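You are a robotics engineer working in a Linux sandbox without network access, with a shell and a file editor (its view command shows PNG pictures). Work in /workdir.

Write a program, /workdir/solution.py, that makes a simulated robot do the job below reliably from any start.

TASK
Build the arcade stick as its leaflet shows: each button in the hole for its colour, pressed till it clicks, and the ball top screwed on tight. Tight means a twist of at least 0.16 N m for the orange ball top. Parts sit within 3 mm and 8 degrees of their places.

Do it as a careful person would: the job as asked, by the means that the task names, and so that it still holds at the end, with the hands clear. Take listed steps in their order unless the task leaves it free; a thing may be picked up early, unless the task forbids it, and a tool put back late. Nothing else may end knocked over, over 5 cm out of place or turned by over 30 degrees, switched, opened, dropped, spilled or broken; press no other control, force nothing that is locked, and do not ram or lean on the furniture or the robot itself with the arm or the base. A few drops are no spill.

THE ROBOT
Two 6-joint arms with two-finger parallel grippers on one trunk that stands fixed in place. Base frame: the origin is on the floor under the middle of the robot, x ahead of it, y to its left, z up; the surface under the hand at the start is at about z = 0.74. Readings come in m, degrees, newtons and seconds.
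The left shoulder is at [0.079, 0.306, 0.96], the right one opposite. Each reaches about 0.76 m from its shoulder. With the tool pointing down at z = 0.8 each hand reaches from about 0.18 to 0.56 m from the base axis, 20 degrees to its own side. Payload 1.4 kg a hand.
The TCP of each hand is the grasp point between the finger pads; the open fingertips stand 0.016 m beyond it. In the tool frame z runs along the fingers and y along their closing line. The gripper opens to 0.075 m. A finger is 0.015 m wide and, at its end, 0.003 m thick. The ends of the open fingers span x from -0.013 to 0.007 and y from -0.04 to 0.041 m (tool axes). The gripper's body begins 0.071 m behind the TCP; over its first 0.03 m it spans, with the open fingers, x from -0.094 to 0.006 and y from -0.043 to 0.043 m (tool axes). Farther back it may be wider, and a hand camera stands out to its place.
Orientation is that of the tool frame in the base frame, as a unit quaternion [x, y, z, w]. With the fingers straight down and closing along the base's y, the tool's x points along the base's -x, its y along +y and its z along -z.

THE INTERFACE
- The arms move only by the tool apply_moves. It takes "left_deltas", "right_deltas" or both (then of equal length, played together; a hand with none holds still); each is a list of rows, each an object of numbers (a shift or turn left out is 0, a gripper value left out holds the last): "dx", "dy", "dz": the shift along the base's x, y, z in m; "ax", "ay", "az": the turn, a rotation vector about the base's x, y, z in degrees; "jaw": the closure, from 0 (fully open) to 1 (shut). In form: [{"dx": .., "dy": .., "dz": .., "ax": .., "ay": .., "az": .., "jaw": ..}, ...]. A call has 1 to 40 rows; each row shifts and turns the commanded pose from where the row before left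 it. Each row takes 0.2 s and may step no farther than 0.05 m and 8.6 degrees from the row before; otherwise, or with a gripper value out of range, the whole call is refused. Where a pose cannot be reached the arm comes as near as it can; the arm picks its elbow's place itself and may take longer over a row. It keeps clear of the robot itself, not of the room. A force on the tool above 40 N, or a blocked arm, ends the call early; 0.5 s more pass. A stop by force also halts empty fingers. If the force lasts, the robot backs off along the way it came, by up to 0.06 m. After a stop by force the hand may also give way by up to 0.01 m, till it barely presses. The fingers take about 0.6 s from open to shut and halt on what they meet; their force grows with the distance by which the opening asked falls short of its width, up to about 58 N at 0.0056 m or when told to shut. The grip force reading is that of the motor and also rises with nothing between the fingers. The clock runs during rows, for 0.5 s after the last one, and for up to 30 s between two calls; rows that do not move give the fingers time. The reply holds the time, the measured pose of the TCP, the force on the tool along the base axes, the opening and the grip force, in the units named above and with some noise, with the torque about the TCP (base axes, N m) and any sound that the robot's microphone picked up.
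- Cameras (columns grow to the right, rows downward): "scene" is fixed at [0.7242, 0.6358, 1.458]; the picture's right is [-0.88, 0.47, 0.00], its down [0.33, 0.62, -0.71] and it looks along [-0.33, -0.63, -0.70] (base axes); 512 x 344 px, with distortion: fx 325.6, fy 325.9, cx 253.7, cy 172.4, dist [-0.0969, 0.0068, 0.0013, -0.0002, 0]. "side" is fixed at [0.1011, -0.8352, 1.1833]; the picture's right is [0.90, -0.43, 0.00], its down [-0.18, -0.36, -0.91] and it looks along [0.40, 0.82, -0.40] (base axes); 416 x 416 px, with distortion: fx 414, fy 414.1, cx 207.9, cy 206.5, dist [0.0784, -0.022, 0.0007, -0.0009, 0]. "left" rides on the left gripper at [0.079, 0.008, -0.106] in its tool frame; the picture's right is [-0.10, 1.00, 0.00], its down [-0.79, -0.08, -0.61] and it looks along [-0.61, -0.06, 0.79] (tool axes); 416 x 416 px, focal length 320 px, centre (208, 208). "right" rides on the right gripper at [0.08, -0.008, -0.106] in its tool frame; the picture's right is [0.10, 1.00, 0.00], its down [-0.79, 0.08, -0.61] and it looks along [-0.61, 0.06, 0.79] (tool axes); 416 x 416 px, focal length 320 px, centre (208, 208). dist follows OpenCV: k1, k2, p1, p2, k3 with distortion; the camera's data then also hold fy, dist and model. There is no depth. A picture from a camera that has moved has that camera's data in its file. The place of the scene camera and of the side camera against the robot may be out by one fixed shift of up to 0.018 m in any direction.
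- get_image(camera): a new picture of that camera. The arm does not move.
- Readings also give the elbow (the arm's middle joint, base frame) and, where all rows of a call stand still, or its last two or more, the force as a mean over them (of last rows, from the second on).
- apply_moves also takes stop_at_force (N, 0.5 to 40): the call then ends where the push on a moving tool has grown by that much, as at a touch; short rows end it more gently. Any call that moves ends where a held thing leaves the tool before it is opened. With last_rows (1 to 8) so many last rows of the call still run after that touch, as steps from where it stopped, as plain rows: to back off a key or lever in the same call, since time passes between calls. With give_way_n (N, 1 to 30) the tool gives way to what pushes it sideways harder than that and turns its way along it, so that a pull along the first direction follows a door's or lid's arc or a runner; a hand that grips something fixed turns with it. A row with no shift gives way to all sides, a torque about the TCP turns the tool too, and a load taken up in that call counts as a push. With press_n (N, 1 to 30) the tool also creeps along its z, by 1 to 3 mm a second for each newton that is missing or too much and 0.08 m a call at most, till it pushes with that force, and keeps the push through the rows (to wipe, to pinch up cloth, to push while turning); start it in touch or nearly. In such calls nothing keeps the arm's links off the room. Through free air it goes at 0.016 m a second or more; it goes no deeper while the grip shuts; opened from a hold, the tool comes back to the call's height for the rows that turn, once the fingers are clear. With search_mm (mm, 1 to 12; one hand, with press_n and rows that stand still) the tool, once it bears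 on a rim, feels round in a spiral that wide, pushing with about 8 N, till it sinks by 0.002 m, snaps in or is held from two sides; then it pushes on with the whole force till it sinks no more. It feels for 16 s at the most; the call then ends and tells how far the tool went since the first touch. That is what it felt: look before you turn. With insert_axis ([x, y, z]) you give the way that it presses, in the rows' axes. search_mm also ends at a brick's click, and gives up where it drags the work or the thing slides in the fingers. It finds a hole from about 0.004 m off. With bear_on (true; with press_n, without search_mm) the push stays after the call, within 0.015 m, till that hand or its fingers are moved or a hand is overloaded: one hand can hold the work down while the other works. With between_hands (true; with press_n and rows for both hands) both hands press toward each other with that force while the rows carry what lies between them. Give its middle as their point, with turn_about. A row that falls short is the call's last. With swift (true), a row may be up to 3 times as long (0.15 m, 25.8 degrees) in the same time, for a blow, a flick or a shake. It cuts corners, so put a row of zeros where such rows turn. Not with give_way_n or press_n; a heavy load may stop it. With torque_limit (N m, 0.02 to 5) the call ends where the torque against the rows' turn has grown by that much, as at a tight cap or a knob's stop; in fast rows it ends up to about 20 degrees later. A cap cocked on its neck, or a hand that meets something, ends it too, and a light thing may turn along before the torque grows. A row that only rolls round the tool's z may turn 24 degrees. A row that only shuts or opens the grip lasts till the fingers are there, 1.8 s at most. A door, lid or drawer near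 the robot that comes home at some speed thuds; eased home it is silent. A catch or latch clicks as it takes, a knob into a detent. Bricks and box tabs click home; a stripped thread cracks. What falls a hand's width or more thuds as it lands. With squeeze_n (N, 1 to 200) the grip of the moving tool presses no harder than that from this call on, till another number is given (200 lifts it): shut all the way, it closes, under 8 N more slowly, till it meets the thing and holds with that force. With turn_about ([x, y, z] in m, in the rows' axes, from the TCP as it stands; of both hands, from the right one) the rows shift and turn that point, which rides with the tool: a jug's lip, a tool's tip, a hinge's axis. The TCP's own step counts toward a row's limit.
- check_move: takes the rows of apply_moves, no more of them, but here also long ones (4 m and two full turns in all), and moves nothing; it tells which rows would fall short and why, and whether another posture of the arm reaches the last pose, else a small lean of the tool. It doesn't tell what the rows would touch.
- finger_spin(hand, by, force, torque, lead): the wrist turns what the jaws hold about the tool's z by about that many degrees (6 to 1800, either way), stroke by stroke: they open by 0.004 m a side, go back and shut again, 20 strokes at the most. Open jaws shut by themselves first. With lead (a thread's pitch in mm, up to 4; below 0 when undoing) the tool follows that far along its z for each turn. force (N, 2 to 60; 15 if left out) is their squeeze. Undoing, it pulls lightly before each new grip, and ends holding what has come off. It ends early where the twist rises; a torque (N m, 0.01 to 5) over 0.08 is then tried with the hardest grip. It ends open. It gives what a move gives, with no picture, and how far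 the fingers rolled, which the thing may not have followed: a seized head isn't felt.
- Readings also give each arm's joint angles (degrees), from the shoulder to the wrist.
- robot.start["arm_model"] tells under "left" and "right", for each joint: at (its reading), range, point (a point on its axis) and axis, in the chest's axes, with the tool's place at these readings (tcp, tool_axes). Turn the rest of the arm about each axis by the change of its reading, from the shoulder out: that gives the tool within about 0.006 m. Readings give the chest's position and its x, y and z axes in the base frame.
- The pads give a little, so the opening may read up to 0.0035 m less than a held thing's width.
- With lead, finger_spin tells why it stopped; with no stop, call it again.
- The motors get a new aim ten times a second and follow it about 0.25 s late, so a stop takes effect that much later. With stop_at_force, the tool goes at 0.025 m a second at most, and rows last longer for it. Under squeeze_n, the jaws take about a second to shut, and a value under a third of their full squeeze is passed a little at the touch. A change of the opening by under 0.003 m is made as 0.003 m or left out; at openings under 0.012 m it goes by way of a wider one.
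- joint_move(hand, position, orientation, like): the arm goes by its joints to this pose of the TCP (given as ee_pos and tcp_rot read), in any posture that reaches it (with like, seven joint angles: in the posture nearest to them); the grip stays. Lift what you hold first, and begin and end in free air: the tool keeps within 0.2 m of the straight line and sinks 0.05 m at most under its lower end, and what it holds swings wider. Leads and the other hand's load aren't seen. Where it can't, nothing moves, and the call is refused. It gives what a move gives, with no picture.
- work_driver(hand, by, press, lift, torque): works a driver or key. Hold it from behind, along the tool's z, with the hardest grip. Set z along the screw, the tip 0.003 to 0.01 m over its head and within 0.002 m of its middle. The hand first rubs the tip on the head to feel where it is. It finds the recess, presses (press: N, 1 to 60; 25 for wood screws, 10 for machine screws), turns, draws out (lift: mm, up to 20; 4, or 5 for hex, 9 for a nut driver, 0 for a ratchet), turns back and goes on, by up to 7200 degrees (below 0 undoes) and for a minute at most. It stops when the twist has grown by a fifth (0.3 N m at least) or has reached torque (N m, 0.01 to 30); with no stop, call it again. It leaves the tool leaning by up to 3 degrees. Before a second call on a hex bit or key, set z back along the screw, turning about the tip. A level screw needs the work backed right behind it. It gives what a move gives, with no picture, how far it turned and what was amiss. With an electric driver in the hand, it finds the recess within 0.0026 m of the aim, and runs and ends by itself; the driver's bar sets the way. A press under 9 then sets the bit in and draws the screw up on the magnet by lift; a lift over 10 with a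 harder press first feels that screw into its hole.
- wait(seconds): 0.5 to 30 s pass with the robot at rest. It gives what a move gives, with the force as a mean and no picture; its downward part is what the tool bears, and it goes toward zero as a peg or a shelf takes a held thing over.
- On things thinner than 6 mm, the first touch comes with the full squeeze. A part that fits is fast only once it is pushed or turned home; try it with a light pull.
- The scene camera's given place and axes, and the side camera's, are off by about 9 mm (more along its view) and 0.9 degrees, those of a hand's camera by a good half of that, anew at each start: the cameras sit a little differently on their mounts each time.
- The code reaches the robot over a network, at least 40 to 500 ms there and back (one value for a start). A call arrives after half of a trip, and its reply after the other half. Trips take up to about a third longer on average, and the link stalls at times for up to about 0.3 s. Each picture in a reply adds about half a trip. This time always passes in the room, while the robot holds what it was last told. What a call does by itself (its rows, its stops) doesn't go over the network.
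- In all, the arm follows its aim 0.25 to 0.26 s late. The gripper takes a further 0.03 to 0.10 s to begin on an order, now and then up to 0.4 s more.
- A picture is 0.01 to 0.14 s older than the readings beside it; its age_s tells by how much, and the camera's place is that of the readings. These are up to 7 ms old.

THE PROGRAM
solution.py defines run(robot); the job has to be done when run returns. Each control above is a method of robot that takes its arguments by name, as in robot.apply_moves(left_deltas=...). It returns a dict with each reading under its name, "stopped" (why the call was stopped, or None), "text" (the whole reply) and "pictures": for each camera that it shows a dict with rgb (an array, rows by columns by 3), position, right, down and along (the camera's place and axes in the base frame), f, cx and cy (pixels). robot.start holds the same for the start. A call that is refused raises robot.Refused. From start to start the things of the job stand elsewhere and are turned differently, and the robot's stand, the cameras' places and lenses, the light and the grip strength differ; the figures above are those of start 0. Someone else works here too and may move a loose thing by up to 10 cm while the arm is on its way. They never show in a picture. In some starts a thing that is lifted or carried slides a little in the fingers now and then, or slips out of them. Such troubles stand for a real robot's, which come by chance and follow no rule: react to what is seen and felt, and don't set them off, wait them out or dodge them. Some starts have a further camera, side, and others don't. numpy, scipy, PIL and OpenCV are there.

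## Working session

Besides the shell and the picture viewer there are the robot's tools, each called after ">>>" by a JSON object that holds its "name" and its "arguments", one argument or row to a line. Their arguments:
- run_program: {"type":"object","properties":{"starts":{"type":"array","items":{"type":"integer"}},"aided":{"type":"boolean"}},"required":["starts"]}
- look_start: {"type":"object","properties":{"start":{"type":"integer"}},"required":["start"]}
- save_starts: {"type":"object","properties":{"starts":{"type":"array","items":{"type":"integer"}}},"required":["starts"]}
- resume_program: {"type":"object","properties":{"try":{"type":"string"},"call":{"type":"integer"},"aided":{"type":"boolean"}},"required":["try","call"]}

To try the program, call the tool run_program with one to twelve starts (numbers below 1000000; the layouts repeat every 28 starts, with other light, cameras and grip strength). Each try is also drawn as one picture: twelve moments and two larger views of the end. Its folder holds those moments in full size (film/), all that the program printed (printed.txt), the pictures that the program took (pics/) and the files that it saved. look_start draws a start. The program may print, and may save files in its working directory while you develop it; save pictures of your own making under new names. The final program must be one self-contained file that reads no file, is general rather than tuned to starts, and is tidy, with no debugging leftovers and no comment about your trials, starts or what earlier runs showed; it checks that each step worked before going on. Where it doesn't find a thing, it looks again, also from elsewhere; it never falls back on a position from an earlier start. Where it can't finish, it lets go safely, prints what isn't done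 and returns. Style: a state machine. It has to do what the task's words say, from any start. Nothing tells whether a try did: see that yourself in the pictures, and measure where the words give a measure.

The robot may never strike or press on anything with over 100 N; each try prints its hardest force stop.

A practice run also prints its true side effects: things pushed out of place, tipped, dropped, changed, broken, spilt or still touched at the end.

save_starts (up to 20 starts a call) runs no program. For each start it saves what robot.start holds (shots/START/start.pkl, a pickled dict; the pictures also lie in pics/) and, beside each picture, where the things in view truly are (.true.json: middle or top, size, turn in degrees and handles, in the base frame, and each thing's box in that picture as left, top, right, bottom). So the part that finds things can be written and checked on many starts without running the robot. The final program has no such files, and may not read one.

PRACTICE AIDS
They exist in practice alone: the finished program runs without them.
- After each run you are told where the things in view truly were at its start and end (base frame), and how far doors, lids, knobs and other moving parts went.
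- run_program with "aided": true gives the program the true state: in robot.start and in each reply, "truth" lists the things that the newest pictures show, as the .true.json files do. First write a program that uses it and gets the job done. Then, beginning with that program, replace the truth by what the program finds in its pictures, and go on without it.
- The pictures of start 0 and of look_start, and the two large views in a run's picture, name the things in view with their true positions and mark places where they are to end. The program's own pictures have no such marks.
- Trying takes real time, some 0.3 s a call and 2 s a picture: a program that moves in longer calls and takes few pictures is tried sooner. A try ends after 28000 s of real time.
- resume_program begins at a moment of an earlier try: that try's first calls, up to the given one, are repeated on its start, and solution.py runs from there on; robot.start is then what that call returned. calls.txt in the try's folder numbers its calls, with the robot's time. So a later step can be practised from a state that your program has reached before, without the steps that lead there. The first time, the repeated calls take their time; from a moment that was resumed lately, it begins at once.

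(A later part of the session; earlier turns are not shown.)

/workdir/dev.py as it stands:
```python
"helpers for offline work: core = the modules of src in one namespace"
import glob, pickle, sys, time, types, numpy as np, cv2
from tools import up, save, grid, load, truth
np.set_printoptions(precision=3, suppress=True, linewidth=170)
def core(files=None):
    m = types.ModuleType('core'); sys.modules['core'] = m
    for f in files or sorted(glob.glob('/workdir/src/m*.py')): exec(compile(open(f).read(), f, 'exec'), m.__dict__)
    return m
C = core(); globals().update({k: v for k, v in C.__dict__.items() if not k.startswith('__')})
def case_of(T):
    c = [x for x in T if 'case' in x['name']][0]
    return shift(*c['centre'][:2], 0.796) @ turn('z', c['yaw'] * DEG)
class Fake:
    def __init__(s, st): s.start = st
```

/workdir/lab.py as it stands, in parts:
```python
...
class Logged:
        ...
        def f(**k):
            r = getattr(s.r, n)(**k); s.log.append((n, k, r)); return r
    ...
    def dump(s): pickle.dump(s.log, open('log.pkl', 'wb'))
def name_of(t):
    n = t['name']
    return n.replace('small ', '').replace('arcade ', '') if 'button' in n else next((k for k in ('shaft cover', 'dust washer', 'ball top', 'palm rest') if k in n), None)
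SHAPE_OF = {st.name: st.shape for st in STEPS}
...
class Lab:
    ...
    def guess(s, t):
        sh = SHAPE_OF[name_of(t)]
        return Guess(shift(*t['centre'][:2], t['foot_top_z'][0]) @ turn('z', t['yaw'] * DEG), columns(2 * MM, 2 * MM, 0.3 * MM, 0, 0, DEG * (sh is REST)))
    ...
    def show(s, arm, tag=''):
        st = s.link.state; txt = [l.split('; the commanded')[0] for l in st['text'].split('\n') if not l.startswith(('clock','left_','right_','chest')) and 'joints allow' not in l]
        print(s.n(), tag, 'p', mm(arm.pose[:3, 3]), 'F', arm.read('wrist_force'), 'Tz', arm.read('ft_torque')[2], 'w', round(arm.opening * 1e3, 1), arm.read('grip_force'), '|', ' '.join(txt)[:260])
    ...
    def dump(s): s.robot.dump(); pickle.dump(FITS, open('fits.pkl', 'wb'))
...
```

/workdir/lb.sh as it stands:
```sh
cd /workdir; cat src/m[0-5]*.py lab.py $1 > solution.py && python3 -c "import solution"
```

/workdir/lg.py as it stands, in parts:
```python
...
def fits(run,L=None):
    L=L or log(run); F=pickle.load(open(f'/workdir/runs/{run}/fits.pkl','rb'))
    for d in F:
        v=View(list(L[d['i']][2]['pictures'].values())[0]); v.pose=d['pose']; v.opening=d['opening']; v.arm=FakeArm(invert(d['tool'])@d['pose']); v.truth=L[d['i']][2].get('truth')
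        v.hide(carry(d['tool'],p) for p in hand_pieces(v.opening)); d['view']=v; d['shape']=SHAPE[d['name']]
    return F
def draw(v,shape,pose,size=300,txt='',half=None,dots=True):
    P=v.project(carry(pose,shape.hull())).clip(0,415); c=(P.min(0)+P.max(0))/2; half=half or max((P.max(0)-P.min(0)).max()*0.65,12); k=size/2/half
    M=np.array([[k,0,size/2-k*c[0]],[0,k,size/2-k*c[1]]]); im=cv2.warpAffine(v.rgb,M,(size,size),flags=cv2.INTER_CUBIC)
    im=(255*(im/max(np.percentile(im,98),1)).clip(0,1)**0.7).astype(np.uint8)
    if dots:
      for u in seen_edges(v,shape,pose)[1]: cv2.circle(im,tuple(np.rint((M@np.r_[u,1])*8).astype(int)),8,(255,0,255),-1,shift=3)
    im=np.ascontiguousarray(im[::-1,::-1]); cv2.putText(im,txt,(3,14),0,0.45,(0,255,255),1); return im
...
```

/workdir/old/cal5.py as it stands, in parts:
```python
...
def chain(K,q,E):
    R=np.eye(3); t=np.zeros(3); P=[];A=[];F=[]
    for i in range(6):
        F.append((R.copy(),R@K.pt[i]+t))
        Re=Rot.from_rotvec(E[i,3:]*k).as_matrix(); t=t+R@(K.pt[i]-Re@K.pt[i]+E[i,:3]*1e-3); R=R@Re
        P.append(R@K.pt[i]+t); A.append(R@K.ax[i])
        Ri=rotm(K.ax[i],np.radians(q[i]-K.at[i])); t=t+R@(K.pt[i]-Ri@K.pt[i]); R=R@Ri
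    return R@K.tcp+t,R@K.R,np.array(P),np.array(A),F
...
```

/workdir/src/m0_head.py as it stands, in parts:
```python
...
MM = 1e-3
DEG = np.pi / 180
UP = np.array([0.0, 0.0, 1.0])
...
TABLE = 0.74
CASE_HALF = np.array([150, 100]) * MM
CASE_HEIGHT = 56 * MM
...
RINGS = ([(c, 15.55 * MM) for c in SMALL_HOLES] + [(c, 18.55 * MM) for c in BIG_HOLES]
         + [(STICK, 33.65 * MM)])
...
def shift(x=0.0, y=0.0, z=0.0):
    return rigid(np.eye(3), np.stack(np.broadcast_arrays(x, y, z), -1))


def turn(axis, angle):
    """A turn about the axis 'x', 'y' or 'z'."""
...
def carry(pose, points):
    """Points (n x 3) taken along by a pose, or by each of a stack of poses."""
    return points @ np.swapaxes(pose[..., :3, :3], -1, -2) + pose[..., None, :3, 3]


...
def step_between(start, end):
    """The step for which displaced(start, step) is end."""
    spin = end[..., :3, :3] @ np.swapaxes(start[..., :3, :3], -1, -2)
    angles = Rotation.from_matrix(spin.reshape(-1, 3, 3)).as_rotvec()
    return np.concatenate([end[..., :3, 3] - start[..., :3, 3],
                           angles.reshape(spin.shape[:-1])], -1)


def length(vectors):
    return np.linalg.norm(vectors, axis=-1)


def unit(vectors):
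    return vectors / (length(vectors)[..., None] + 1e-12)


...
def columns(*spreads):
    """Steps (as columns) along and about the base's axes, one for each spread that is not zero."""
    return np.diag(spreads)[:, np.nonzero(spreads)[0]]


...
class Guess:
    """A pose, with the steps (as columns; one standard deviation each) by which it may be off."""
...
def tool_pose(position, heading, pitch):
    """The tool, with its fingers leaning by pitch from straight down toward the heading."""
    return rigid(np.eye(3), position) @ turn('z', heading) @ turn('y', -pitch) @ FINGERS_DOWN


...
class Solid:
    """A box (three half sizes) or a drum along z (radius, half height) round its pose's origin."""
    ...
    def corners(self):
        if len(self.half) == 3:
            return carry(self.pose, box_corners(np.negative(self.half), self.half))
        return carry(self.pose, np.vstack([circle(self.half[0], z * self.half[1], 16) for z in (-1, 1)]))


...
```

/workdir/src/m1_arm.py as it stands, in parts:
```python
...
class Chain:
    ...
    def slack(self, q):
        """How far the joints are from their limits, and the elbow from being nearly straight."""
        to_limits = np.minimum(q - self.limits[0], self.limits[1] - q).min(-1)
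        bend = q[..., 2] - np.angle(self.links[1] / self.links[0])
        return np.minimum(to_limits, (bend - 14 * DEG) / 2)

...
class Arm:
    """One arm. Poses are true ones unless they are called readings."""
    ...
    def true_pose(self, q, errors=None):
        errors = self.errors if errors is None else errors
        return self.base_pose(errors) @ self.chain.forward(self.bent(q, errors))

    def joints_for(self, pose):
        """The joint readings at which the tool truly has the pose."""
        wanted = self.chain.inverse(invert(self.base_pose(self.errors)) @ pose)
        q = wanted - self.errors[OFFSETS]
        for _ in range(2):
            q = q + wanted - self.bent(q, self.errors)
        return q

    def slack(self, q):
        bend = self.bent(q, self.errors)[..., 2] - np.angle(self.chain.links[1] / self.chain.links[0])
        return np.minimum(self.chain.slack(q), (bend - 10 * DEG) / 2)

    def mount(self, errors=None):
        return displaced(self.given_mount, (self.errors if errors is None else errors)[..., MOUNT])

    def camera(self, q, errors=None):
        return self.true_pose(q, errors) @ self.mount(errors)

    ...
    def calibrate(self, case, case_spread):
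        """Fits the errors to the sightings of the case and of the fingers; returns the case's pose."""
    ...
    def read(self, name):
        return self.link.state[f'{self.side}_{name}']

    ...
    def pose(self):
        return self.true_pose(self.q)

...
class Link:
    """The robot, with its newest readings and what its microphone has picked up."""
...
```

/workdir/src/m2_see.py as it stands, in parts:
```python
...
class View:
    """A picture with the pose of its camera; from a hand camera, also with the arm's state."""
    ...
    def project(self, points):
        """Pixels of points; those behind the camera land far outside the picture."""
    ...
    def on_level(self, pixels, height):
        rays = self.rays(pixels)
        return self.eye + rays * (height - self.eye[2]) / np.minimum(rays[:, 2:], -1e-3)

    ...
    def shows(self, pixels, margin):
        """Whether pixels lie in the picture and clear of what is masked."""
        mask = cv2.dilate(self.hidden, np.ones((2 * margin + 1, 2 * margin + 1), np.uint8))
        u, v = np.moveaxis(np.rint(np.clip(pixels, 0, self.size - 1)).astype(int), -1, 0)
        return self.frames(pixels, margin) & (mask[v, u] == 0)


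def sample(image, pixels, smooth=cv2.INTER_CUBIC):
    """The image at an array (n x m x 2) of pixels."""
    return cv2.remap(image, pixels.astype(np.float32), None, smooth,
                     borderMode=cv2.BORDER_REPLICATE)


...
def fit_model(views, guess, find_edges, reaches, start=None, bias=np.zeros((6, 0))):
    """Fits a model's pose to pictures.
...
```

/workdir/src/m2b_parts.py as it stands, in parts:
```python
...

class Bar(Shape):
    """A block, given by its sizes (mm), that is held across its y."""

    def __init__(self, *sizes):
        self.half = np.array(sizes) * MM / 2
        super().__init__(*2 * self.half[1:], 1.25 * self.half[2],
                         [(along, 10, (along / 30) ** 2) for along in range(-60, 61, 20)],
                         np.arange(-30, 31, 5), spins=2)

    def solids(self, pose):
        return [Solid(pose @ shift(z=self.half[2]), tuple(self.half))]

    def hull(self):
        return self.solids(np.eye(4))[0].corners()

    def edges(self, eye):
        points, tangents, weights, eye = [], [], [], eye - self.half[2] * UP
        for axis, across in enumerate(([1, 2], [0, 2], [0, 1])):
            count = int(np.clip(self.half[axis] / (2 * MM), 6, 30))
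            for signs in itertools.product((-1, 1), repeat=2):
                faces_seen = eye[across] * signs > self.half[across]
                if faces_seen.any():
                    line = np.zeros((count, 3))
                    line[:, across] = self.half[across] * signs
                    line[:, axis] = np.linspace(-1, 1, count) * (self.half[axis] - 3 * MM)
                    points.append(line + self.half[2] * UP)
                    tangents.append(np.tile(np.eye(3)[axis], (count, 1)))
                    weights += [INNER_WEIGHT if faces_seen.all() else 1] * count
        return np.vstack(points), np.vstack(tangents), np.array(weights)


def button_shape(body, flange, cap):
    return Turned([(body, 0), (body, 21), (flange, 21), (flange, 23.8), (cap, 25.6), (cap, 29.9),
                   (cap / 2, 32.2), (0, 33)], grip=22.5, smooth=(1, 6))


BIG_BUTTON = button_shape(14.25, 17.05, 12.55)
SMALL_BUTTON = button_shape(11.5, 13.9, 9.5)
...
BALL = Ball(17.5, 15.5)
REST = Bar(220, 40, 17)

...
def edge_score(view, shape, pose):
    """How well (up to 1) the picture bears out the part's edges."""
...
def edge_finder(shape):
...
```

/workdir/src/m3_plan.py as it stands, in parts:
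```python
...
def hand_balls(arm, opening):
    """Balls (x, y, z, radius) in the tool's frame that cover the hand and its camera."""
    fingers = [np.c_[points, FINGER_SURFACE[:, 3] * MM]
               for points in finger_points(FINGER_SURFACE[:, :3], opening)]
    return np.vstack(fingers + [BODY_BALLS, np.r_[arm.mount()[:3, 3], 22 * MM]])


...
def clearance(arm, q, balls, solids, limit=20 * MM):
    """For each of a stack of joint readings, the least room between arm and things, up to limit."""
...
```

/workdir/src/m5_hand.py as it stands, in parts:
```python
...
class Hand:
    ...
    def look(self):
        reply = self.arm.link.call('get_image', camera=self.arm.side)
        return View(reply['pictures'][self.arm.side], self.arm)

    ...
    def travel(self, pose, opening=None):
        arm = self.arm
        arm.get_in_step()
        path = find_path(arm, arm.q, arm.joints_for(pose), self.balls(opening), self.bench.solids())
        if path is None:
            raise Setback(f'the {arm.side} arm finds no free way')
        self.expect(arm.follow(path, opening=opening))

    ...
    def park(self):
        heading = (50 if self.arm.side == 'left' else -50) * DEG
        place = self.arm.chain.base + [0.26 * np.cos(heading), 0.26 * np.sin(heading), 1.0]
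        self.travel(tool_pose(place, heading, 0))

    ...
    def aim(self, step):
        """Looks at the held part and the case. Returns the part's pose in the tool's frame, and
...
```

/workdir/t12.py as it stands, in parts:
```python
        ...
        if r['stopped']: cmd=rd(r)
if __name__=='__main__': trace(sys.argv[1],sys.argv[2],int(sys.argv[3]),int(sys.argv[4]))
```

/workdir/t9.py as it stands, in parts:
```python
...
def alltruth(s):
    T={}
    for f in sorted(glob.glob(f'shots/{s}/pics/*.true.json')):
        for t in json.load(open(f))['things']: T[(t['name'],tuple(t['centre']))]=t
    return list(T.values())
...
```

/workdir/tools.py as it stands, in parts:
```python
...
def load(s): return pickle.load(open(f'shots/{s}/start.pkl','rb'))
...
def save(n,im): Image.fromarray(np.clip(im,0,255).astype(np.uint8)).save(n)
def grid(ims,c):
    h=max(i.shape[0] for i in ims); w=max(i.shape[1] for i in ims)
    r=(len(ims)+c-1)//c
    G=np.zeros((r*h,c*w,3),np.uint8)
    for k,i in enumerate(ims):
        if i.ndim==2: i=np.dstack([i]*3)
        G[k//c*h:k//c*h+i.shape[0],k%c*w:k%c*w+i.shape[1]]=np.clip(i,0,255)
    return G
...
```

View /workdir/v/a.png

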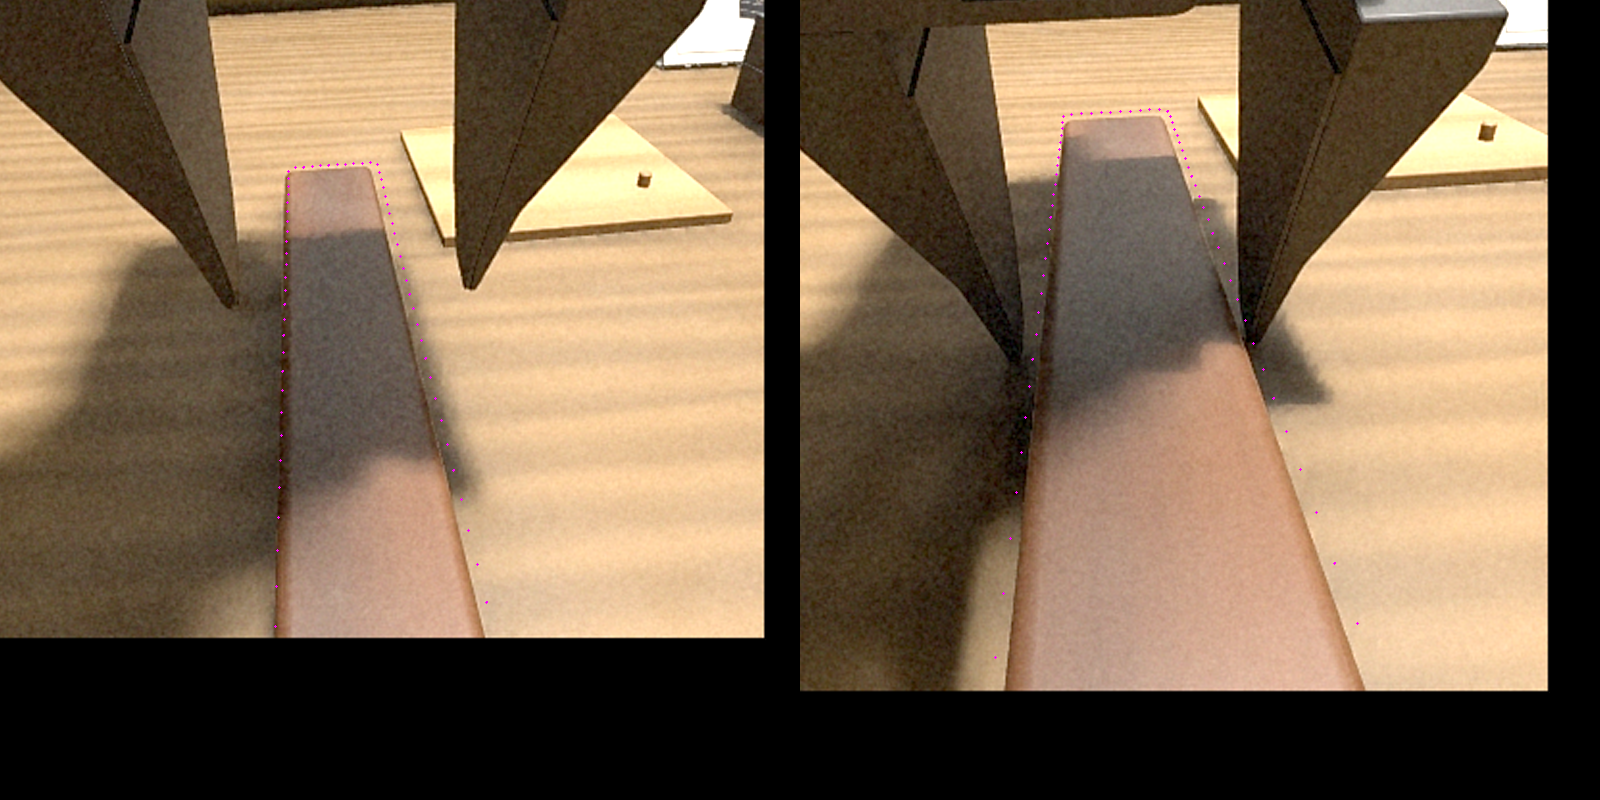

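```bash
cd /workdir && python3 - <<'E'
p='src/m2b_parts.py'; s=open(p).read()
old=s[s.index("class Bar(Shape)"):s.index("def button_shape")]
new='''class Bar(Shape):
    """A block that is held across its y, given by its sizes and the rounding of its top (mm)."""

    def __init__(self, sizes, rounding):
        self.half, self.rounding = np.array(sizes) * MM / 2, rounding * MM
        super().__init__(*2 * self.half[1:], 1.25 * self.half[2],
                         [(along, 10, (along / 30) ** 2) for along in range(-60, 61, 20)],
                         np.arange(-30, 31, 5), spins=2)

    def solids(self, pose):
        return [Solid(pose @ shift(z=self.half[2]), tuple(self.half))]

    def hull(self):
        return self.solids(np.eye(4))[0].corners()

    def edges(self, eye):
        """Only the outline: the rounded edges within it do not show."""
        points, tangents, eye = [], [], eye - self.half[2] * UP
        for axis, across in enumerate(([1, 2], [0, 2], [0, 1])):
            count = int(np.clip(self.half[axis] / (1.5 * MM), 4, 40))
            for signs in itertools.product((-1, 1), repeat=2):
                rounding = self.rounding * (axis == 2 or signs[1] > 0)
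                middle = (self.half[across] - rounding) * signs
                toward = (eye[across] - middle) @ [1, 1j]
                angles = np.angle(toward) + np.array([-1, 1]) * np.arccos(rounding / abs(toward))
                normals = np.c_[np.cos(angles), np.sin(angles)]
                for normal in normals[(normals * signs > 0).all(1)]:
                    line = np.zeros((count, 3))
                    line[:, across] = middle + rounding * normal
                    line[:, axis] = np.linspace(-1, 1, count) * (self.half[axis] - self.rounding)
                    points.append(line + self.half[2] * UP)
                    tangents.append(np.tile(np.eye(3)[axis], (count, 1)))
        points = np.vstack(points)
        return points, np.vstack(tangents), np.ones(len(points))


'''
s=s.replace(old,new).replace("Bar(220, 40, 17)","Bar((220, 40, 17), 4)"); open(p,'w').write(s)
E
cat > t10.py <<'E'
from lg import *
W=pickle.load(open('W.pkl','rb')); ims=[]
def mk(w):
    v=View(dict(rgb=w['rgb'],f=320.2,cx=208,cy=208,right=w['R'][:,0],down=w['R'][:,1],along=w['R'][:,2],position=w['c'])); v.hidden[250:]=1; return v
L=[]
for w in W:
    v=mk(w)
    for t in w['T']:
        if 'palm' in t['name']:
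            p=v.project(np.array(t['centre'])); d=length(t['centre']-v.eye)
            if 40<p[0]<376 and 20<p[1]<220 and d<0.45: L.append((d,v,shift(*t['centre'][:2],0.74)@turn('z',t['yaw']*DEG),w['run']))
L.sort(key=lambda x:x[0]); print(len(L),[(round(l[0],2),l[3]) for l in L]); L=L[:24]
F=[d for d in fits('019_start0') if d['name']=='palm rest']
L+=[(0.15,d['view'],shift(0.439,0.281,0.74)@turn('z',-1*DEG),'19') for d in F[:3]]
for sz,r in [((220,40,17),0.1),((220,40,17),2),((220,40,17),3),((220,40,17),4),((220,40,17),5),((220,40,17),6),((220,39,17),3),((219,39,17),3),((220,40,16),3),((220,40,16),4)]:
    sh=Bar(sz,r); R=[fit_model([v],Guess(P,columns(2*MM,2*MM,2*MM,0,0,DEG)),edge_finder(sh),(4,3,2.5,2,1.5,1.5)) for d,v,P,_ in L]
    dz=np.array([(f.pose[2,3]-0.74)*1e3 for f in R]); print(sz,r,'share %.2f score %.2f'%(np.mean([f.share for f in R]),np.mean([edge_score(l[1],sh,f.pose) for l,f in zip(L,R)])),'dz %.1f %.1f'%(np.median(dz[:-3]),dz[:-3].std()),dz[-3:].round(1))
save('v/a.png',grid([draw(v,REST,P,500) for d,v,P,_ in L[:18:3]],3))
E
python3 t10.py
```

```text
0 []
(220, 40, 17) 0.1 share 0.81 score 0.66 dz nan nan [-4.7 -5.4 -5.3]
(220, 40, 17) 2 share 0.86 score 0.69 dz nan nan [-3.3 -3.8 -3.7]
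(220, 40, 17) 3 share 0.85 score 0.69 dz nan nan [-2.4 -3.  -2.9]
(220, 40, 17) 4 share 0.87 score 0.70 dz nan nan [-1.7 -2.1 -2.1]
(220, 40, 17) 5 share 0.89 score 0.70 dz nan nan [-1.  -1.4 -1.2]
(220, 40, 17) 6 share 0.87 score 0.70 dz nan nan [-0.  -0.6 -0.4]
(220, 39, 17) 3 share 0.90 score 0.71 dz nan nan [-0.2 -1.  -1.1]
(219, 39, 17) 3 share 0.89 score 0.71 dz nan nan [-0.1 -1.  -1.1]
(220, 40, 16) 3 share 0.85 score 0.69 dz nan nan [-1.4 -2.  -1.9]
(220, 40, 16) 4 share 0.87 score 0.70 dz nan nan [-0.7 -1.1 -1.1]
numpy/_core/fromnumeric.py:3860: RuntimeWarning: Mean of empty slice.
  return _methods._mean(a, axis=axis, dtype=dtype,
numpy/_core/_methods.py:144: RuntimeWarning: invalid value encountered in scalar divide
  ret = ret.dtype.type(ret / rcount)
numpy/_core/_methods.py:222: RuntimeWarning: Degrees of freedom <= 0 for slice
  ret = _var(a, axis=axis, dtype=dtype, out=out, ddof=ddof,
numpy/_core/_methods.py:180: RuntimeWarning: invalid value encountered in divide
  arrmean = um.true_divide(arrmean, div, out=arrmean,
numpy/_core/_methods.py:214: RuntimeWarning: invalid value encountered in scalar divide
  ret = ret.dtype.type(ret / rcount)
```

View /workdir/v/a.png

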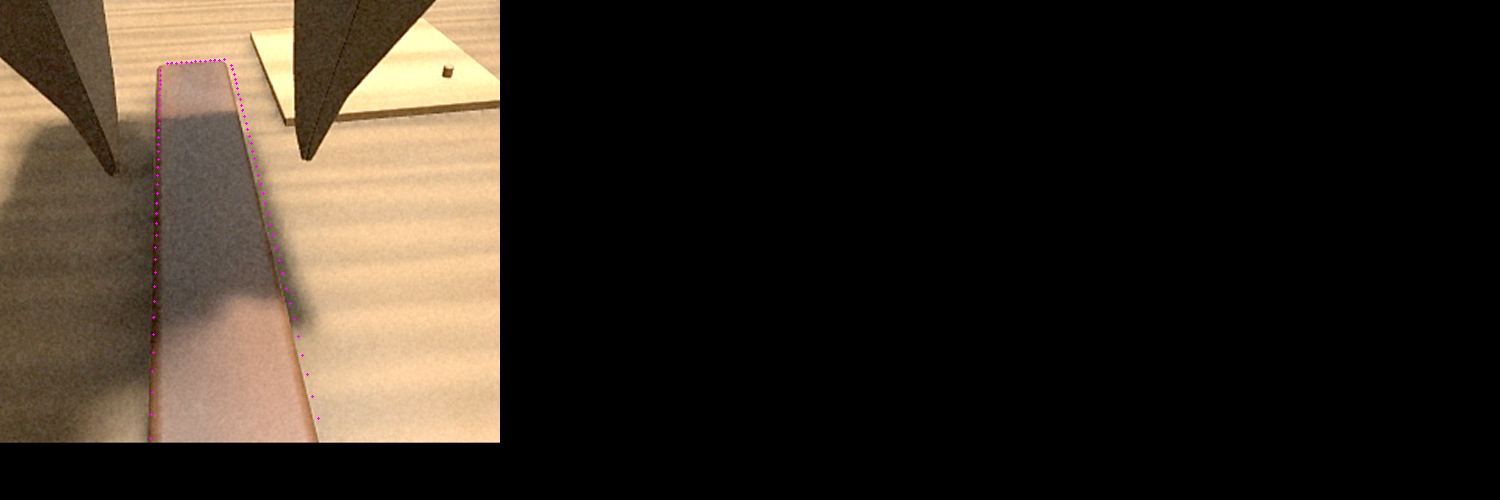

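```bash
cd /workdir && cat > e10.py <<'E'
def experiment(L):
    B = L.bench; H = L.hands['left']; arm = H.arm; L.hands['right'].park(); L.calibrate(H)
    part = next(p for p in B.loose if p.shape is REST); out = []
    rng = np.random.default_rng(0); N = 6000
    for along in (-0.09, 0.0, 0.09):
        mid = carry(part.guess.pose, np.array([[along, 0, 0.008]]))[0]
        P = tool_pose(np.zeros(3), rng.uniform(-180, 180, N) * DEG, rng.uniform(-30, 45, N) * DEG)
        cam = P @ arm.mount(); aim = unit(cam[:, :3, 2] - 0.25 * cam[:, :3, 1])
        P[:, :3, 3] = mid - aim * rng.uniform(0.13, 0.22, (N, 1)) - cam[:, :3, 3]
        q = arm.joints_for(P); k = arm.slack(q) > 4 * DEG; q = q[k]; aim = aim[k]; k = clearance(arm, q, hand_balls(arm, 0.075), B.solids(), 0.04) > 0.02; q = q[k]; aim = aim[k]
        ch = [aim[:, 2].argmax()]
        while len(ch) < 6: ch.append(np.min([length(aim - aim[c]) for c in ch], 0).argmax())
        for c in ch:
            H.travel(arm.true_pose(q[c]), 0.075); v = H.look(); out.append(dict(rgb=v.rgb.astype(np.uint8), pose=v.pose, hidden=v.hidden))
    pickle.dump(out, open('rest.pkl', 'wb'))
E
sh lb.sh e10.py
```

```text
(no output)
```

>>> {"name": "run_program", "arguments": {
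  "starts": [0],
  "aided": true
}}

```text
start 0: the program ran to its end; ended at 174 s after 61 calls; force stops 0; side effects: none; picture: runs/020_start0/film.png
truly, at the start (base frame, m): grey arcade stick case middle [0.509, -0.104, 0.789], turned -93.0 degrees; black shaft cover middle [0.661, 0.073, 0.755], turned -107.0 degrees; white dust washer middle [0.583, 0.175, 0.755], turned -90.0 degrees; wooden palm rest middle [0.439, 0.281, 0.748], turned -1.0 degrees; red arcade button middle [0.356, -0.301, 0.756], turned 46.0 degrees; yellow arcade button middle [0.593, 0.372, 0.756], turned -7.0 degrees; green arcade button middle [0.417, -0.379, 0.756], turned -136.0 degrees; blue arcade button middle [0.417, -0.476, 0.756], turned 83.0 degrees; green arcade button middle [0.295, 0.099, 0.756], turned -25.0 degrees; blue arcade button middle [0.604, -0.377, 0.756], turned -157.0 degrees; red arcade button middle [0.512, -0.377, 0.756], turned -20.0 degrees; yellow arcade button middle [0.398, 0.125, 0.756], turned -175.0 degrees; small white arcade button middle [0.344, -0.201, 0.756], turned 179.0 degrees; small purple arcade button middle [0.748, 0.136, 0.756], turned -99.0 degrees; orange ball top middle [0.664, 0.144, 0.756], turned -2.0 degrees; black pickup middle [0.43, -0.54, 0.757], turned -90.0 degrees
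truly, at the end (base frame, m): grey arcade stick case middle [0.509, -0.104, 0.789], turned -93.0 degrees; black shaft cover middle [0.661, 0.073, 0.755], turned -107.0 degrees; white dust washer middle [0.583, 0.175, 0.755], turned -90.0 degrees; wooden palm rest middle [0.439, 0.281, 0.748], turned -1.0 degrees; red arcade button middle [0.356, -0.301, 0.756], turned 46.0 degrees; yellow arcade button middle [0.593, 0.372, 0.756], turned -7.0 degrees; green arcade button middle [0.417, -0.379, 0.756], turned -136.0 degrees; blue arcade button middle [0.417, -0.476, 0.756], turned 83.0 degrees; green arcade button middle [0.295, 0.099, 0.756], turned -25.0 degrees; blue arcade button middle [0.604, -0.377, 0.756], turned -157.0 degrees; red arcade button middle [0.512, -0.377, 0.756], turned -20.0 degrees; yellow arcade button middle [0.398, 0.125, 0.756], turned -175.0 degrees; small white arcade button middle [0.344, -0.201, 0.756], turned 179.0 degrees; small purple arcade button middle [0.748, 0.136, 0.756], turned -99.0 degrees; orange ball top middle [0.664, 0.144, 0.756], turned -2.0 degrees; lever parts board middle [0.555, 0.175, 0.747], turned -90.0 degrees
cal left [1.3 1.3 1.3 1.8 0.9 2.  1.3 1.3] [-0.1 -0.  -0.2  1.8 -0.8 -4.1]
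```

```bash
cd /workdir && cat > t10.py <<'E'
from lg import *
def mk(w):
    R=w['pose']; v=View(dict(rgb=w['rgb'],f=320.2,cx=208,cy=208,right=R[:3,0],down=R[:3,1],along=R[:3,2],position=R[:3,3])); v.hidden=w['hidden']; return v
V=[mk(w) for w in pickle.load(open('runs/020_start0/rest.pkl','rb'))]; P=shift(0.439,0.281,0.74)@turn('z',-1*DEG)
if __name__=='__main__':
  for sz,r in [((220,40,17),0.1),((220,40,17),3),((220,40,17),5),((220,40,17),6),((220,39,17),3),((219,39,17),3),((220,40,16),3),((220,40,16),4),((220,40,16),5),((220,40,15),3)]:
    sh=Bar(sz,r); f=fit_model(V,Guess(P,columns(2*MM,2*MM,2*MM,0,0,DEG)),edge_finder(sh),(4,3,2.5,2,1.5,1.5))
    print(sz,r,'share %.3f score %.3f'%(f.share,np.mean([edge_score(v,sh,f.pose) for v in V])),step_between(P,f.pose)/[MM,MM,MM,DEG,DEG,DEG])
  save('v/a.png',grid([draw(v,REST,f.pose,400,dots=k%2) for k,v in enumerate(V[:16])],4))
E
python3 t10.py
```

```text
(220, 40, 17) 0.1 share 0.379 score 0.417 [ 1.072  0.571 -1.759  0.     0.     0.392]
(220, 40, 17) 3 share 0.473 score 0.501 [ 1.51   0.553 -1.275  0.     0.     0.264]
(220, 40, 17) 5 share 0.494 score 0.516 [ 1.473  0.731 -1.042  0.     0.     0.241]
(220, 40, 17) 6 share 0.501 score 0.512 [ 1.26   0.852 -0.728  0.     0.     0.239]
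(220, 39, 17) 3 share 0.493 score 0.512 [ 1.476  0.777 -1.573  0.     0.     0.259]
(219, 39, 17) 3 share 0.506 score 0.500 [ 0.945  0.76  -1.616  0.     0.     0.254]
(220, 40, 16) 3 share 0.480 score 0.501 [ 1.458  0.766 -1.019  0.     0.     0.248]
(220, 40, 16) 4 share 0.496 score 0.503 [ 1.437  0.879 -0.68   0.     0.     0.202]
(220, 40, 16) 5 share 0.499 score 0.495 [ 1.566  0.861 -0.433  0.     0.     0.262]
(220, 40, 15) 3 share 0.478 score 0.477 [ 1.612  0.839 -0.402  0.     0.     0.278]
```

View /workdir/v/a.png

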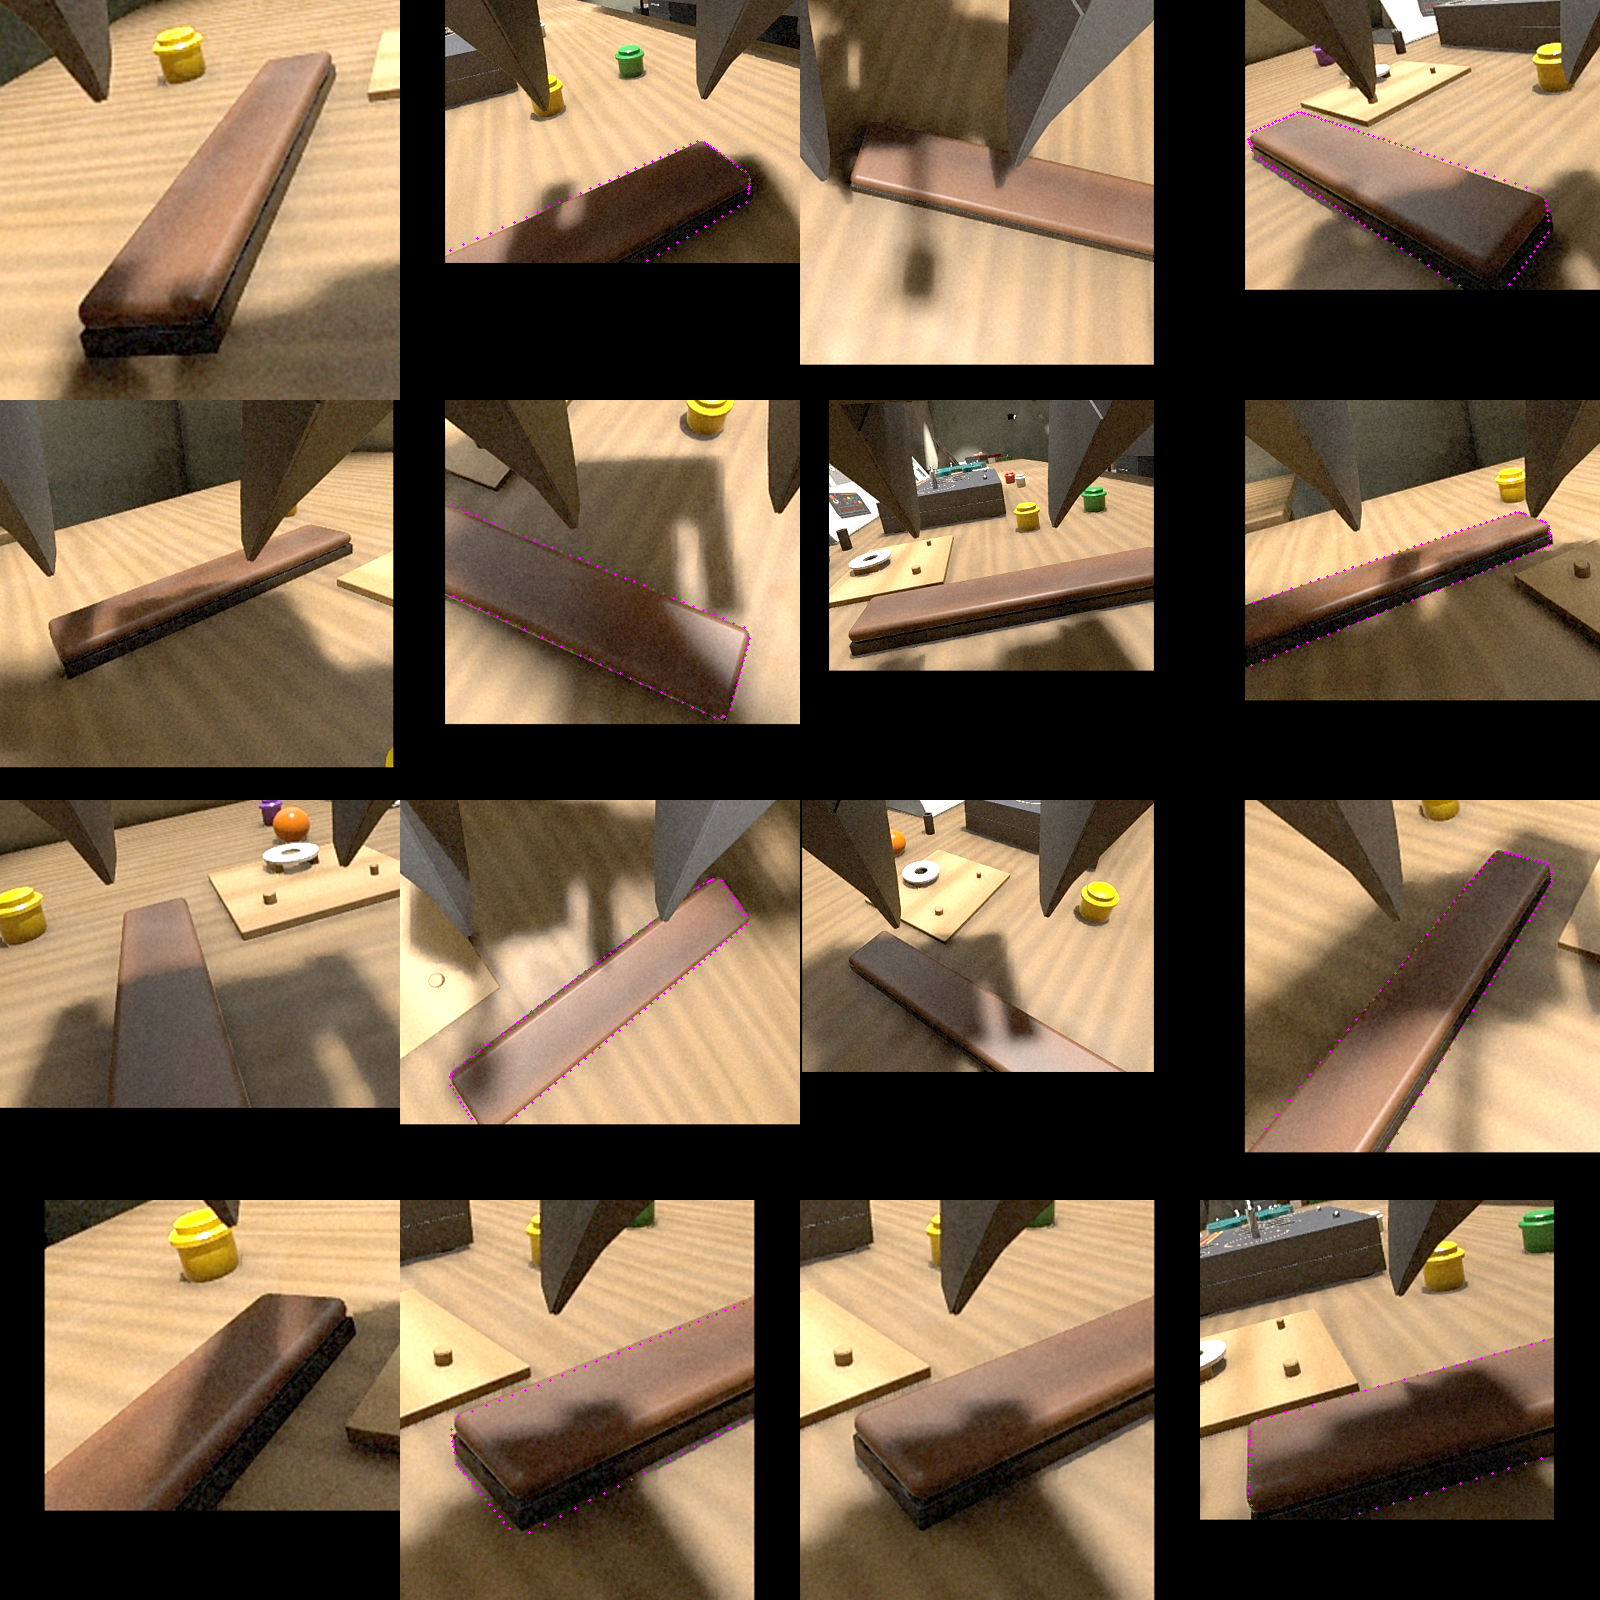

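```bash
cd /workdir && cat > t13.py <<'E'
from t10 import *
for sz,r in [((220,40,17),3),((220,40,17),4),((220,40,17),5),((220,40,17),6),((220,39.3,17),4),((220,39.3,17),5),((220,40,16.5),4),((220,40,16.5),5),((220,40,16),4),((220,40,16),5)]:
    sh=Bar(sz,r); R=[fit_model([v],Guess(P,columns(3*MM,3*MM,3*MM,.2*DEG,.2*DEG,DEG)),edge_finder(sh),(5,4,3,2.5,2,1.5,1.5)) for v in V]
    d=np.array([step_between(P,f.pose)[:3]*1e3 for f in R]); al=np.array([unit(P[:3,3]-v.eye) for v in V])
    print(sz,r,'share %.3f score %.3f'%(np.mean([f.share for f in R]),np.mean([edge_score(v,sh,f.pose) for v,f in zip(V,R)])),np.median(d,0).round(1),d.std(0).round(1),'depth %.1f'%np.median((d*al).sum(1)))
E
python3 t13.py
```

```text
(220, 40, 17) 3 share 0.851 score 0.677 [ 1.8  0.4 -2. ] [1.7 1.3 1.3] depth 2.9
(220, 40, 17) 4 share 0.868 score 0.689 [ 1.7  0.6 -0.8] [1.1 0.9 1.2] depth 1.2
(220, 40, 17) 5 share 0.896 score 0.704 [1.4 0.7 0.3] [0.7 1.1 1.2] depth -0.3
(220, 40, 17) 6 share 0.895 score 0.705 [1.1 0.6 1.3] [0.9 1.7 1.4] depth -1.6
(220, 39.3, 17) 4 share 0.870 score 0.692 [0.9 0.5 0.2] [1.  1.4 1.4] depth -0.8
(220, 39.3, 17) 5 share 0.870 score 0.694 [0.4 0.2 1.4] [1.4 2.  1.6] depth -2.4
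(220, 40, 16.5) 4 share 0.887 score 0.701 [1.6 0.6 0. ] [0.7 1.2 1.3] depth 0.1
(220, 40, 16.5) 5 share 0.891 score 0.706 [1.3 0.8 1.3] [0.8 1.9 1.4] depth -1.1
(220, 40, 16) 4 share 0.880 score 0.703 [1.5 0.8 0.8] [0.9 2.1 1.5] depth -0.6
(220, 40, 16) 5 share 0.888 score 0.705 [1.  0.5 1.9] [1.3 2.8 1.6] depth -1.9
```

```bash
cd /workdir && df -h . | tail -1 && sed -i 's/Bar((220, 40, 17), 4)/Bar((220, 40, 17), 5)/' src/m2b_parts.py && sed -i 's/mount()\[:3, 3\], 22 \* MM/mount()[:3, 3], 15 * MM/' src/m3_plan.py
cat > src/m2c_search.py <<'E'
# ---------------------------------------------------------------------------------------------
# Searching the table

CELL = 4 * MM
MAP_CORNER = np.array([-0.2, -1.06])
MAP_POINTS = MAP_CORNER + CELL * np.moveaxis(np.mgrid[:290, :530], 0, -1)


def from_above(view, image, height):
    """An image of the view laid out on the map at some height, and which cells the view shows."""
    points = np.dstack([MAP_POINTS, np.full(MAP_POINTS.shape[:2], height)])
    pixels = view.project(points)
    shown = view.shows(pixels, 3) & (unit(view.eye - points)[..., 2] > np.sin(17 * DEG))
    return sample(image, pixels, cv2.INTER_LINEAR), shown


def case_patterns(yaw):
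    """What the case looks like on the map: its outline, its holes and its stripes.

    Each pattern is a pair of regions, of which the first is the warmer or the lighter one.
    """
    local = CELL * np.moveaxis(np.mgrid[-52:53, -52:53], 0, -1) @ turn('z', yaw)[:2, :2]
    edge = (abs(local) - CASE_HALF).max(-1)
    holes = np.min([length(local - middle) - radius for middle, radius in RINGS[:-1]], 0)
    stripes = np.max(abs(local - [55 * MM, 86 * MM]) - [80 * MM, 7 * MM], -1)
    inside = (edge < -6 * MM) & (stripes > 6 * MM)
    return [((edge > 4 * MM) & (edge < 24 * MM), inside & (edge > -26 * MM)),
            (inside & (holes > -2 * MM) & (holes < 16 * MM), holes < -6 * MM),
            (stripes < 0, inside & (stripes < 24 * MM))]


def case_candidates(views):
    """Poses at which the views seem to show the case, the likeliest first."""
    found = []
    for view in views:
        colour = np.log(view.rgb + 6)
        colour, shown = from_above(view, colour, TABLE + CASE_HEIGHT)
        if shown.sum() < 2000:
            continue
        warmth, light, shown = colour[..., 0] - colour[..., 2], colour.mean(2), np.float32(shown)
        for yaw in np.arange(0, 360, 6) * DEG:
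            score = 0
            for image, regions in zip((warmth, light, warmth), case_patterns(yaw)):
                moments = []
                for region in regions:
                    kernel = np.float32(region / region.sum())
                    moments.append([cv2.filter2D(shown * image ** k, -1, kernel, borderType=cv2.BORDER_CONSTANT)
                                    for k in range(3)])
                count, first, second = np.moveaxis(moments, 1, 0)
                mean = first / (count + 1e-3)
                spread = np.maximum(second / (count + 1e-3) - mean ** 2, 0).sum(0)
                step = mean[0] - mean[1]
                score = score + count.min(0) * step / np.sqrt(step ** 2 + 2 * spread + 0.01)
            cell = np.unravel_index(score.argmax(), score.shape)
            found.append((score[cell], shift(*MAP_POINTS[cell], TABLE + CASE_HEIGHT) @ turn('z', yaw)))
    poses = []
    for score, pose in sorted(found, key=lambda item: -item[0]):
        if all(length(step_between(pose, other) / ([0.04] * 3 + [20 * DEG] * 3)) > 1 for other, _ in poses):
            poses.append((pose, score))
    return poses


E
cat > t14.py <<'E'
from dev import *
from t9 import alltruth
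for s in range(int(sys.argv[1]),int(sys.argv[2])):
    st=load(s); c=case_of(alltruth(s)); o=[]; t0=time.time()
    for cam in ('scene','side'):
        if cam not in st['pictures']: continue
        R=case_candidates([View(st['pictures'][cam])])
        o.append(cam+' '+' '.join('%.2f(%d,%d)'%(sc,length(step_between(c,p)[:3])*1e3,step_between(c,p)[5]/DEG) for p,sc in R[:3]))
    print(s,' | '.join(o),'%.1f'%(time.time()-t0),flush=True)
E
python3 t14.py 0 28
```

```text
/dev/vda        252G  2.5G   79G   4% /
0 scene 2.55(15,-2) 1.60(54,-177) 1.36(572,98) | side 2.43(27,-2) 1.77(49,-177) 1.52(15,-171) 14.8
1 scene 2.53(22,-1) 1.64(76,-176) 1.38(810,87) | side 2.48(18,-1) 1.51(19,178) 1.49(343,94) 15.9
2 scene 2.70(4,0) 1.67(17,180) 1.43(600,96) | side 2.27(16,0) 1.54(57,180) 1.49(24,-174) 16.0
3 scene 2.50(3,-3) 1.47(18,-177) 1.44(753,171) | side 2.36(16,2) 1.65(58,-177) 1.53(21,-171) 16.2
4 scene 2.51(25,-3) 1.54(7,177) 1.41(416,147) | side 2.58(18,-3) 1.55(38,177) 1.36(348,57) 17.4
5 scene 2.61(15,0) 1.54(16,180) 1.33(111,174) | side 2.67(28,0) 1.66(49,180) 1.33(283,174) 16.6
6 scene 2.66(10,0) 1.63(34,-179) 1.53(836,13) | side 2.36(6,0) 1.66(67,-179) 1.50(189,175) 16.5
7 scene 2.56(10,0) 1.74(34,180) 1.59(697,174) | side 2.48(34,0) 1.73(18,-174) 1.46(931,-12) 15.2
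8 scene 2.62(5,0) 1.48(22,180) 1.41(788,174) | side 1.06(463,0) 1.00(418,-5) 0.83(209,96) 15.3
9 scene 2.52(20,0) 1.42(96,-90) 1.35(24,-174) | side 2.64(12,0) 1.57(28,180) 1.37(143,174) 15.7
10 scene 2.41(24,-3) 1.53(21,177) 1.47(618,-98) | side 2.39(42,3) 1.52(18,-177) 1.36(398,98) 15.7
11 scene 2.62(22,1) 1.48(83,-179) 1.47(380,162) | side 2.50(26,1) 1.57(461,90) 1.40(59,-173) 16.0
12 scene 2.41(35,-1) 1.67(116,178) 1.48(28,11) | side 2.23(14,-1) 1.44(709,160) 1.39(852,167) 16.5
13 scene 2.44(7,-4) 1.48(35,-178) 1.46(414,-88) | side 2.29(4,-4) 1.52(31,-178) 1.50(382,-88) 16.3
14 scene 2.68(10,0) 1.51(43,180) 1.37(591,96) | side 2.33(24,0) 1.67(51,180) 1.25(345,144) 16.6
15 scene 2.74(31,0) 1.63(37,-179) 1.46(476,48) | side 2.60(32,0) 1.64(29,-179) 1.27(293,-125) 17.0
16 scene 1.39(40,-174) 1.36(513,-120) 1.29(304,54) | side 2.68(8,0) 1.63(24,180) 1.27(544,-120) 17.1
17 scene 2.66(16,0) 1.51(73,-174) 1.38(6,180) | side 2.65(33,0) 1.70(44,180) 1.35(493,144) 17.2
18 scene 2.15(12,0) 1.49(631,-162) 1.41(75,-175) | side 2.68(20,0) 1.52(55,-175) 1.42(672,-66) 16.8
19 scene 2.66(15,0) 1.53(18,-174) 1.39(770,102) | side 2.50(27,0) 1.62(158,180) 1.62(78,-174) 17.3
20 scene 2.50(26,-2) 1.51(18,-176) 1.41(492,82) | side 2.52(9,-2) 1.60(788,-176) 1.46(320,-86) 18.5
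21 scene 2.43(3,0) 1.70(38,178) 1.42(445,131) | side 2.27(35,0) 1.50(345,41) 1.50(50,178) 18.6
22 scene 1.45(505,-126) 1.33(456,107) 1.30(731,-162) | side 2.62(5,0) 1.51(7,-174) 1.30(110,-96) 18.1
23 scene 2.58(21,-1) 1.57(24,-176) 1.54(359,100) | side 2.51(34,-1) 1.64(19,-176) 1.35(686,94) 18.4
24 scene 2.50(4,-2) 1.67(77,-177) 1.32(762,15) | side 2.32(44,-2) 1.63(75,177) 1.37(84,-15) 18.4
25 scene 2.33(7,-3) 1.52(21,-178) 1.42(711,92) | side 1.14(426,7) 0.85(431,-172) 0.81(163,163) 18.1
26 scene 2.52(2,0) 1.58(14,-174) 1.43(497,-84) | side 2.67(9,0) 1.64(69,180) 1.60(31,-174) 18.2
27 scene 2.62(19,3) 1.60(50,-176) 1.45(559,-80) | side 2.36(15,-2) 1.29(409,-170) 1.28(34,15) 18.6
```

```bash
cd /workdir && python3 - <<'E'
from dev import *
link=Link(Fake(load(0))); arm=Arm(link,'left')
for r,z,p in [(0.24,1.03,12),(0.27,0.97,-14),(0.3,0.97,-14),(0.3,1.0,-10),(0.33,1.0,-14),(0.3,1.1,12),(0.3,1.08,5),(0.4,1.05,10),(0.42,1.0,0),(0.36,1.03,-5),(0.45,1.05,15),(0.26,1.0,0)]:
    T=tool_pose(arm.chain.base+[r,0,z],0,p*DEG); q=arm.joints_for(T); v=View(load(0)['pictures']['left']); v.pose=arm.camera(q)
    print(r,z,p,(q/DEG).round(),round(arm.slack(q)/DEG),(v.on_level([[208,5],[208,190],[208,290]],0.74)[:,0]-0.06).round(2),(v.on_level([[5,5],[5,190]],0.74)[:,1]-0.3).round(2))
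ims=[cv2.resize(load(s)['pictures'][c]['rgb'],(512,400)) for s,c in ((0,'side'),(15,'scene'),(21,'scene'),(15,'side'),(21,'side'),(22,'scene'))]
save('v/a.png',grid([255*(i/255.)**0.6 for i in ims],3))
E
```

```text
0.24 1.03 12 [ 0. -6. 98. 77. 90.  0.] 11 [0.26 0.54 0.91] [-0.2  -0.36]
0.27 0.97 -14 [ 0. 23. 84. 88. 90.  0.] 0 [0.16 0.35 0.49] [-0.19 -0.25]
0.3 0.97 -14 [ 0. 30. 73. 92. 90.  0.] -4 [0.19 0.38 0.52] [-0.19 -0.25]
0.3 1.0 -10 [ 0. 27. 70. 94. 90.  0.] -6 [0.21 0.41 0.58] [-0.2  -0.28]
0.33 1.0 -14 [  0.  40.  51. 104.  90.   0.] -16 [0.22 0.42 0.58] [-0.2  -0.28]
0.3 1.1 12 [ 0. 13. 60. 95. 90.  0.] -7 [0.34 0.67 1.12] [-0.24 -0.43]
0.3 1.08 5 [ 0. 18. 59. 98. 90.  0.] -10 [0.29 0.57 0.89] [-0.23 -0.38]
0.4 1.05 10 [ 0. 40. 32. 98. 90.  0.] -10 [0.41 0.7  1.06] [-0.22 -0.37]
0.42 1.0 0 [  0.  58.  14. 109.  90.   0.] -21 [0.36 0.58 0.79] [-0.19 -0.29]
0.36 1.03 -5 [  0.  44.  32. 109.  90.   0.] -21 [0.29 0.52 0.72] [-0.21 -0.31]
0.45 1.05 15 [  0.  51.  14. 100.  90.   0.] -12 [0.48 0.78 1.23] [-0.21 -0.39]
0.26 1.0 0 [ 0.  8. 92. 81. 90.  0.] 7 [0.21 0.43 0.65] [-0.19 -0.3 ]
```

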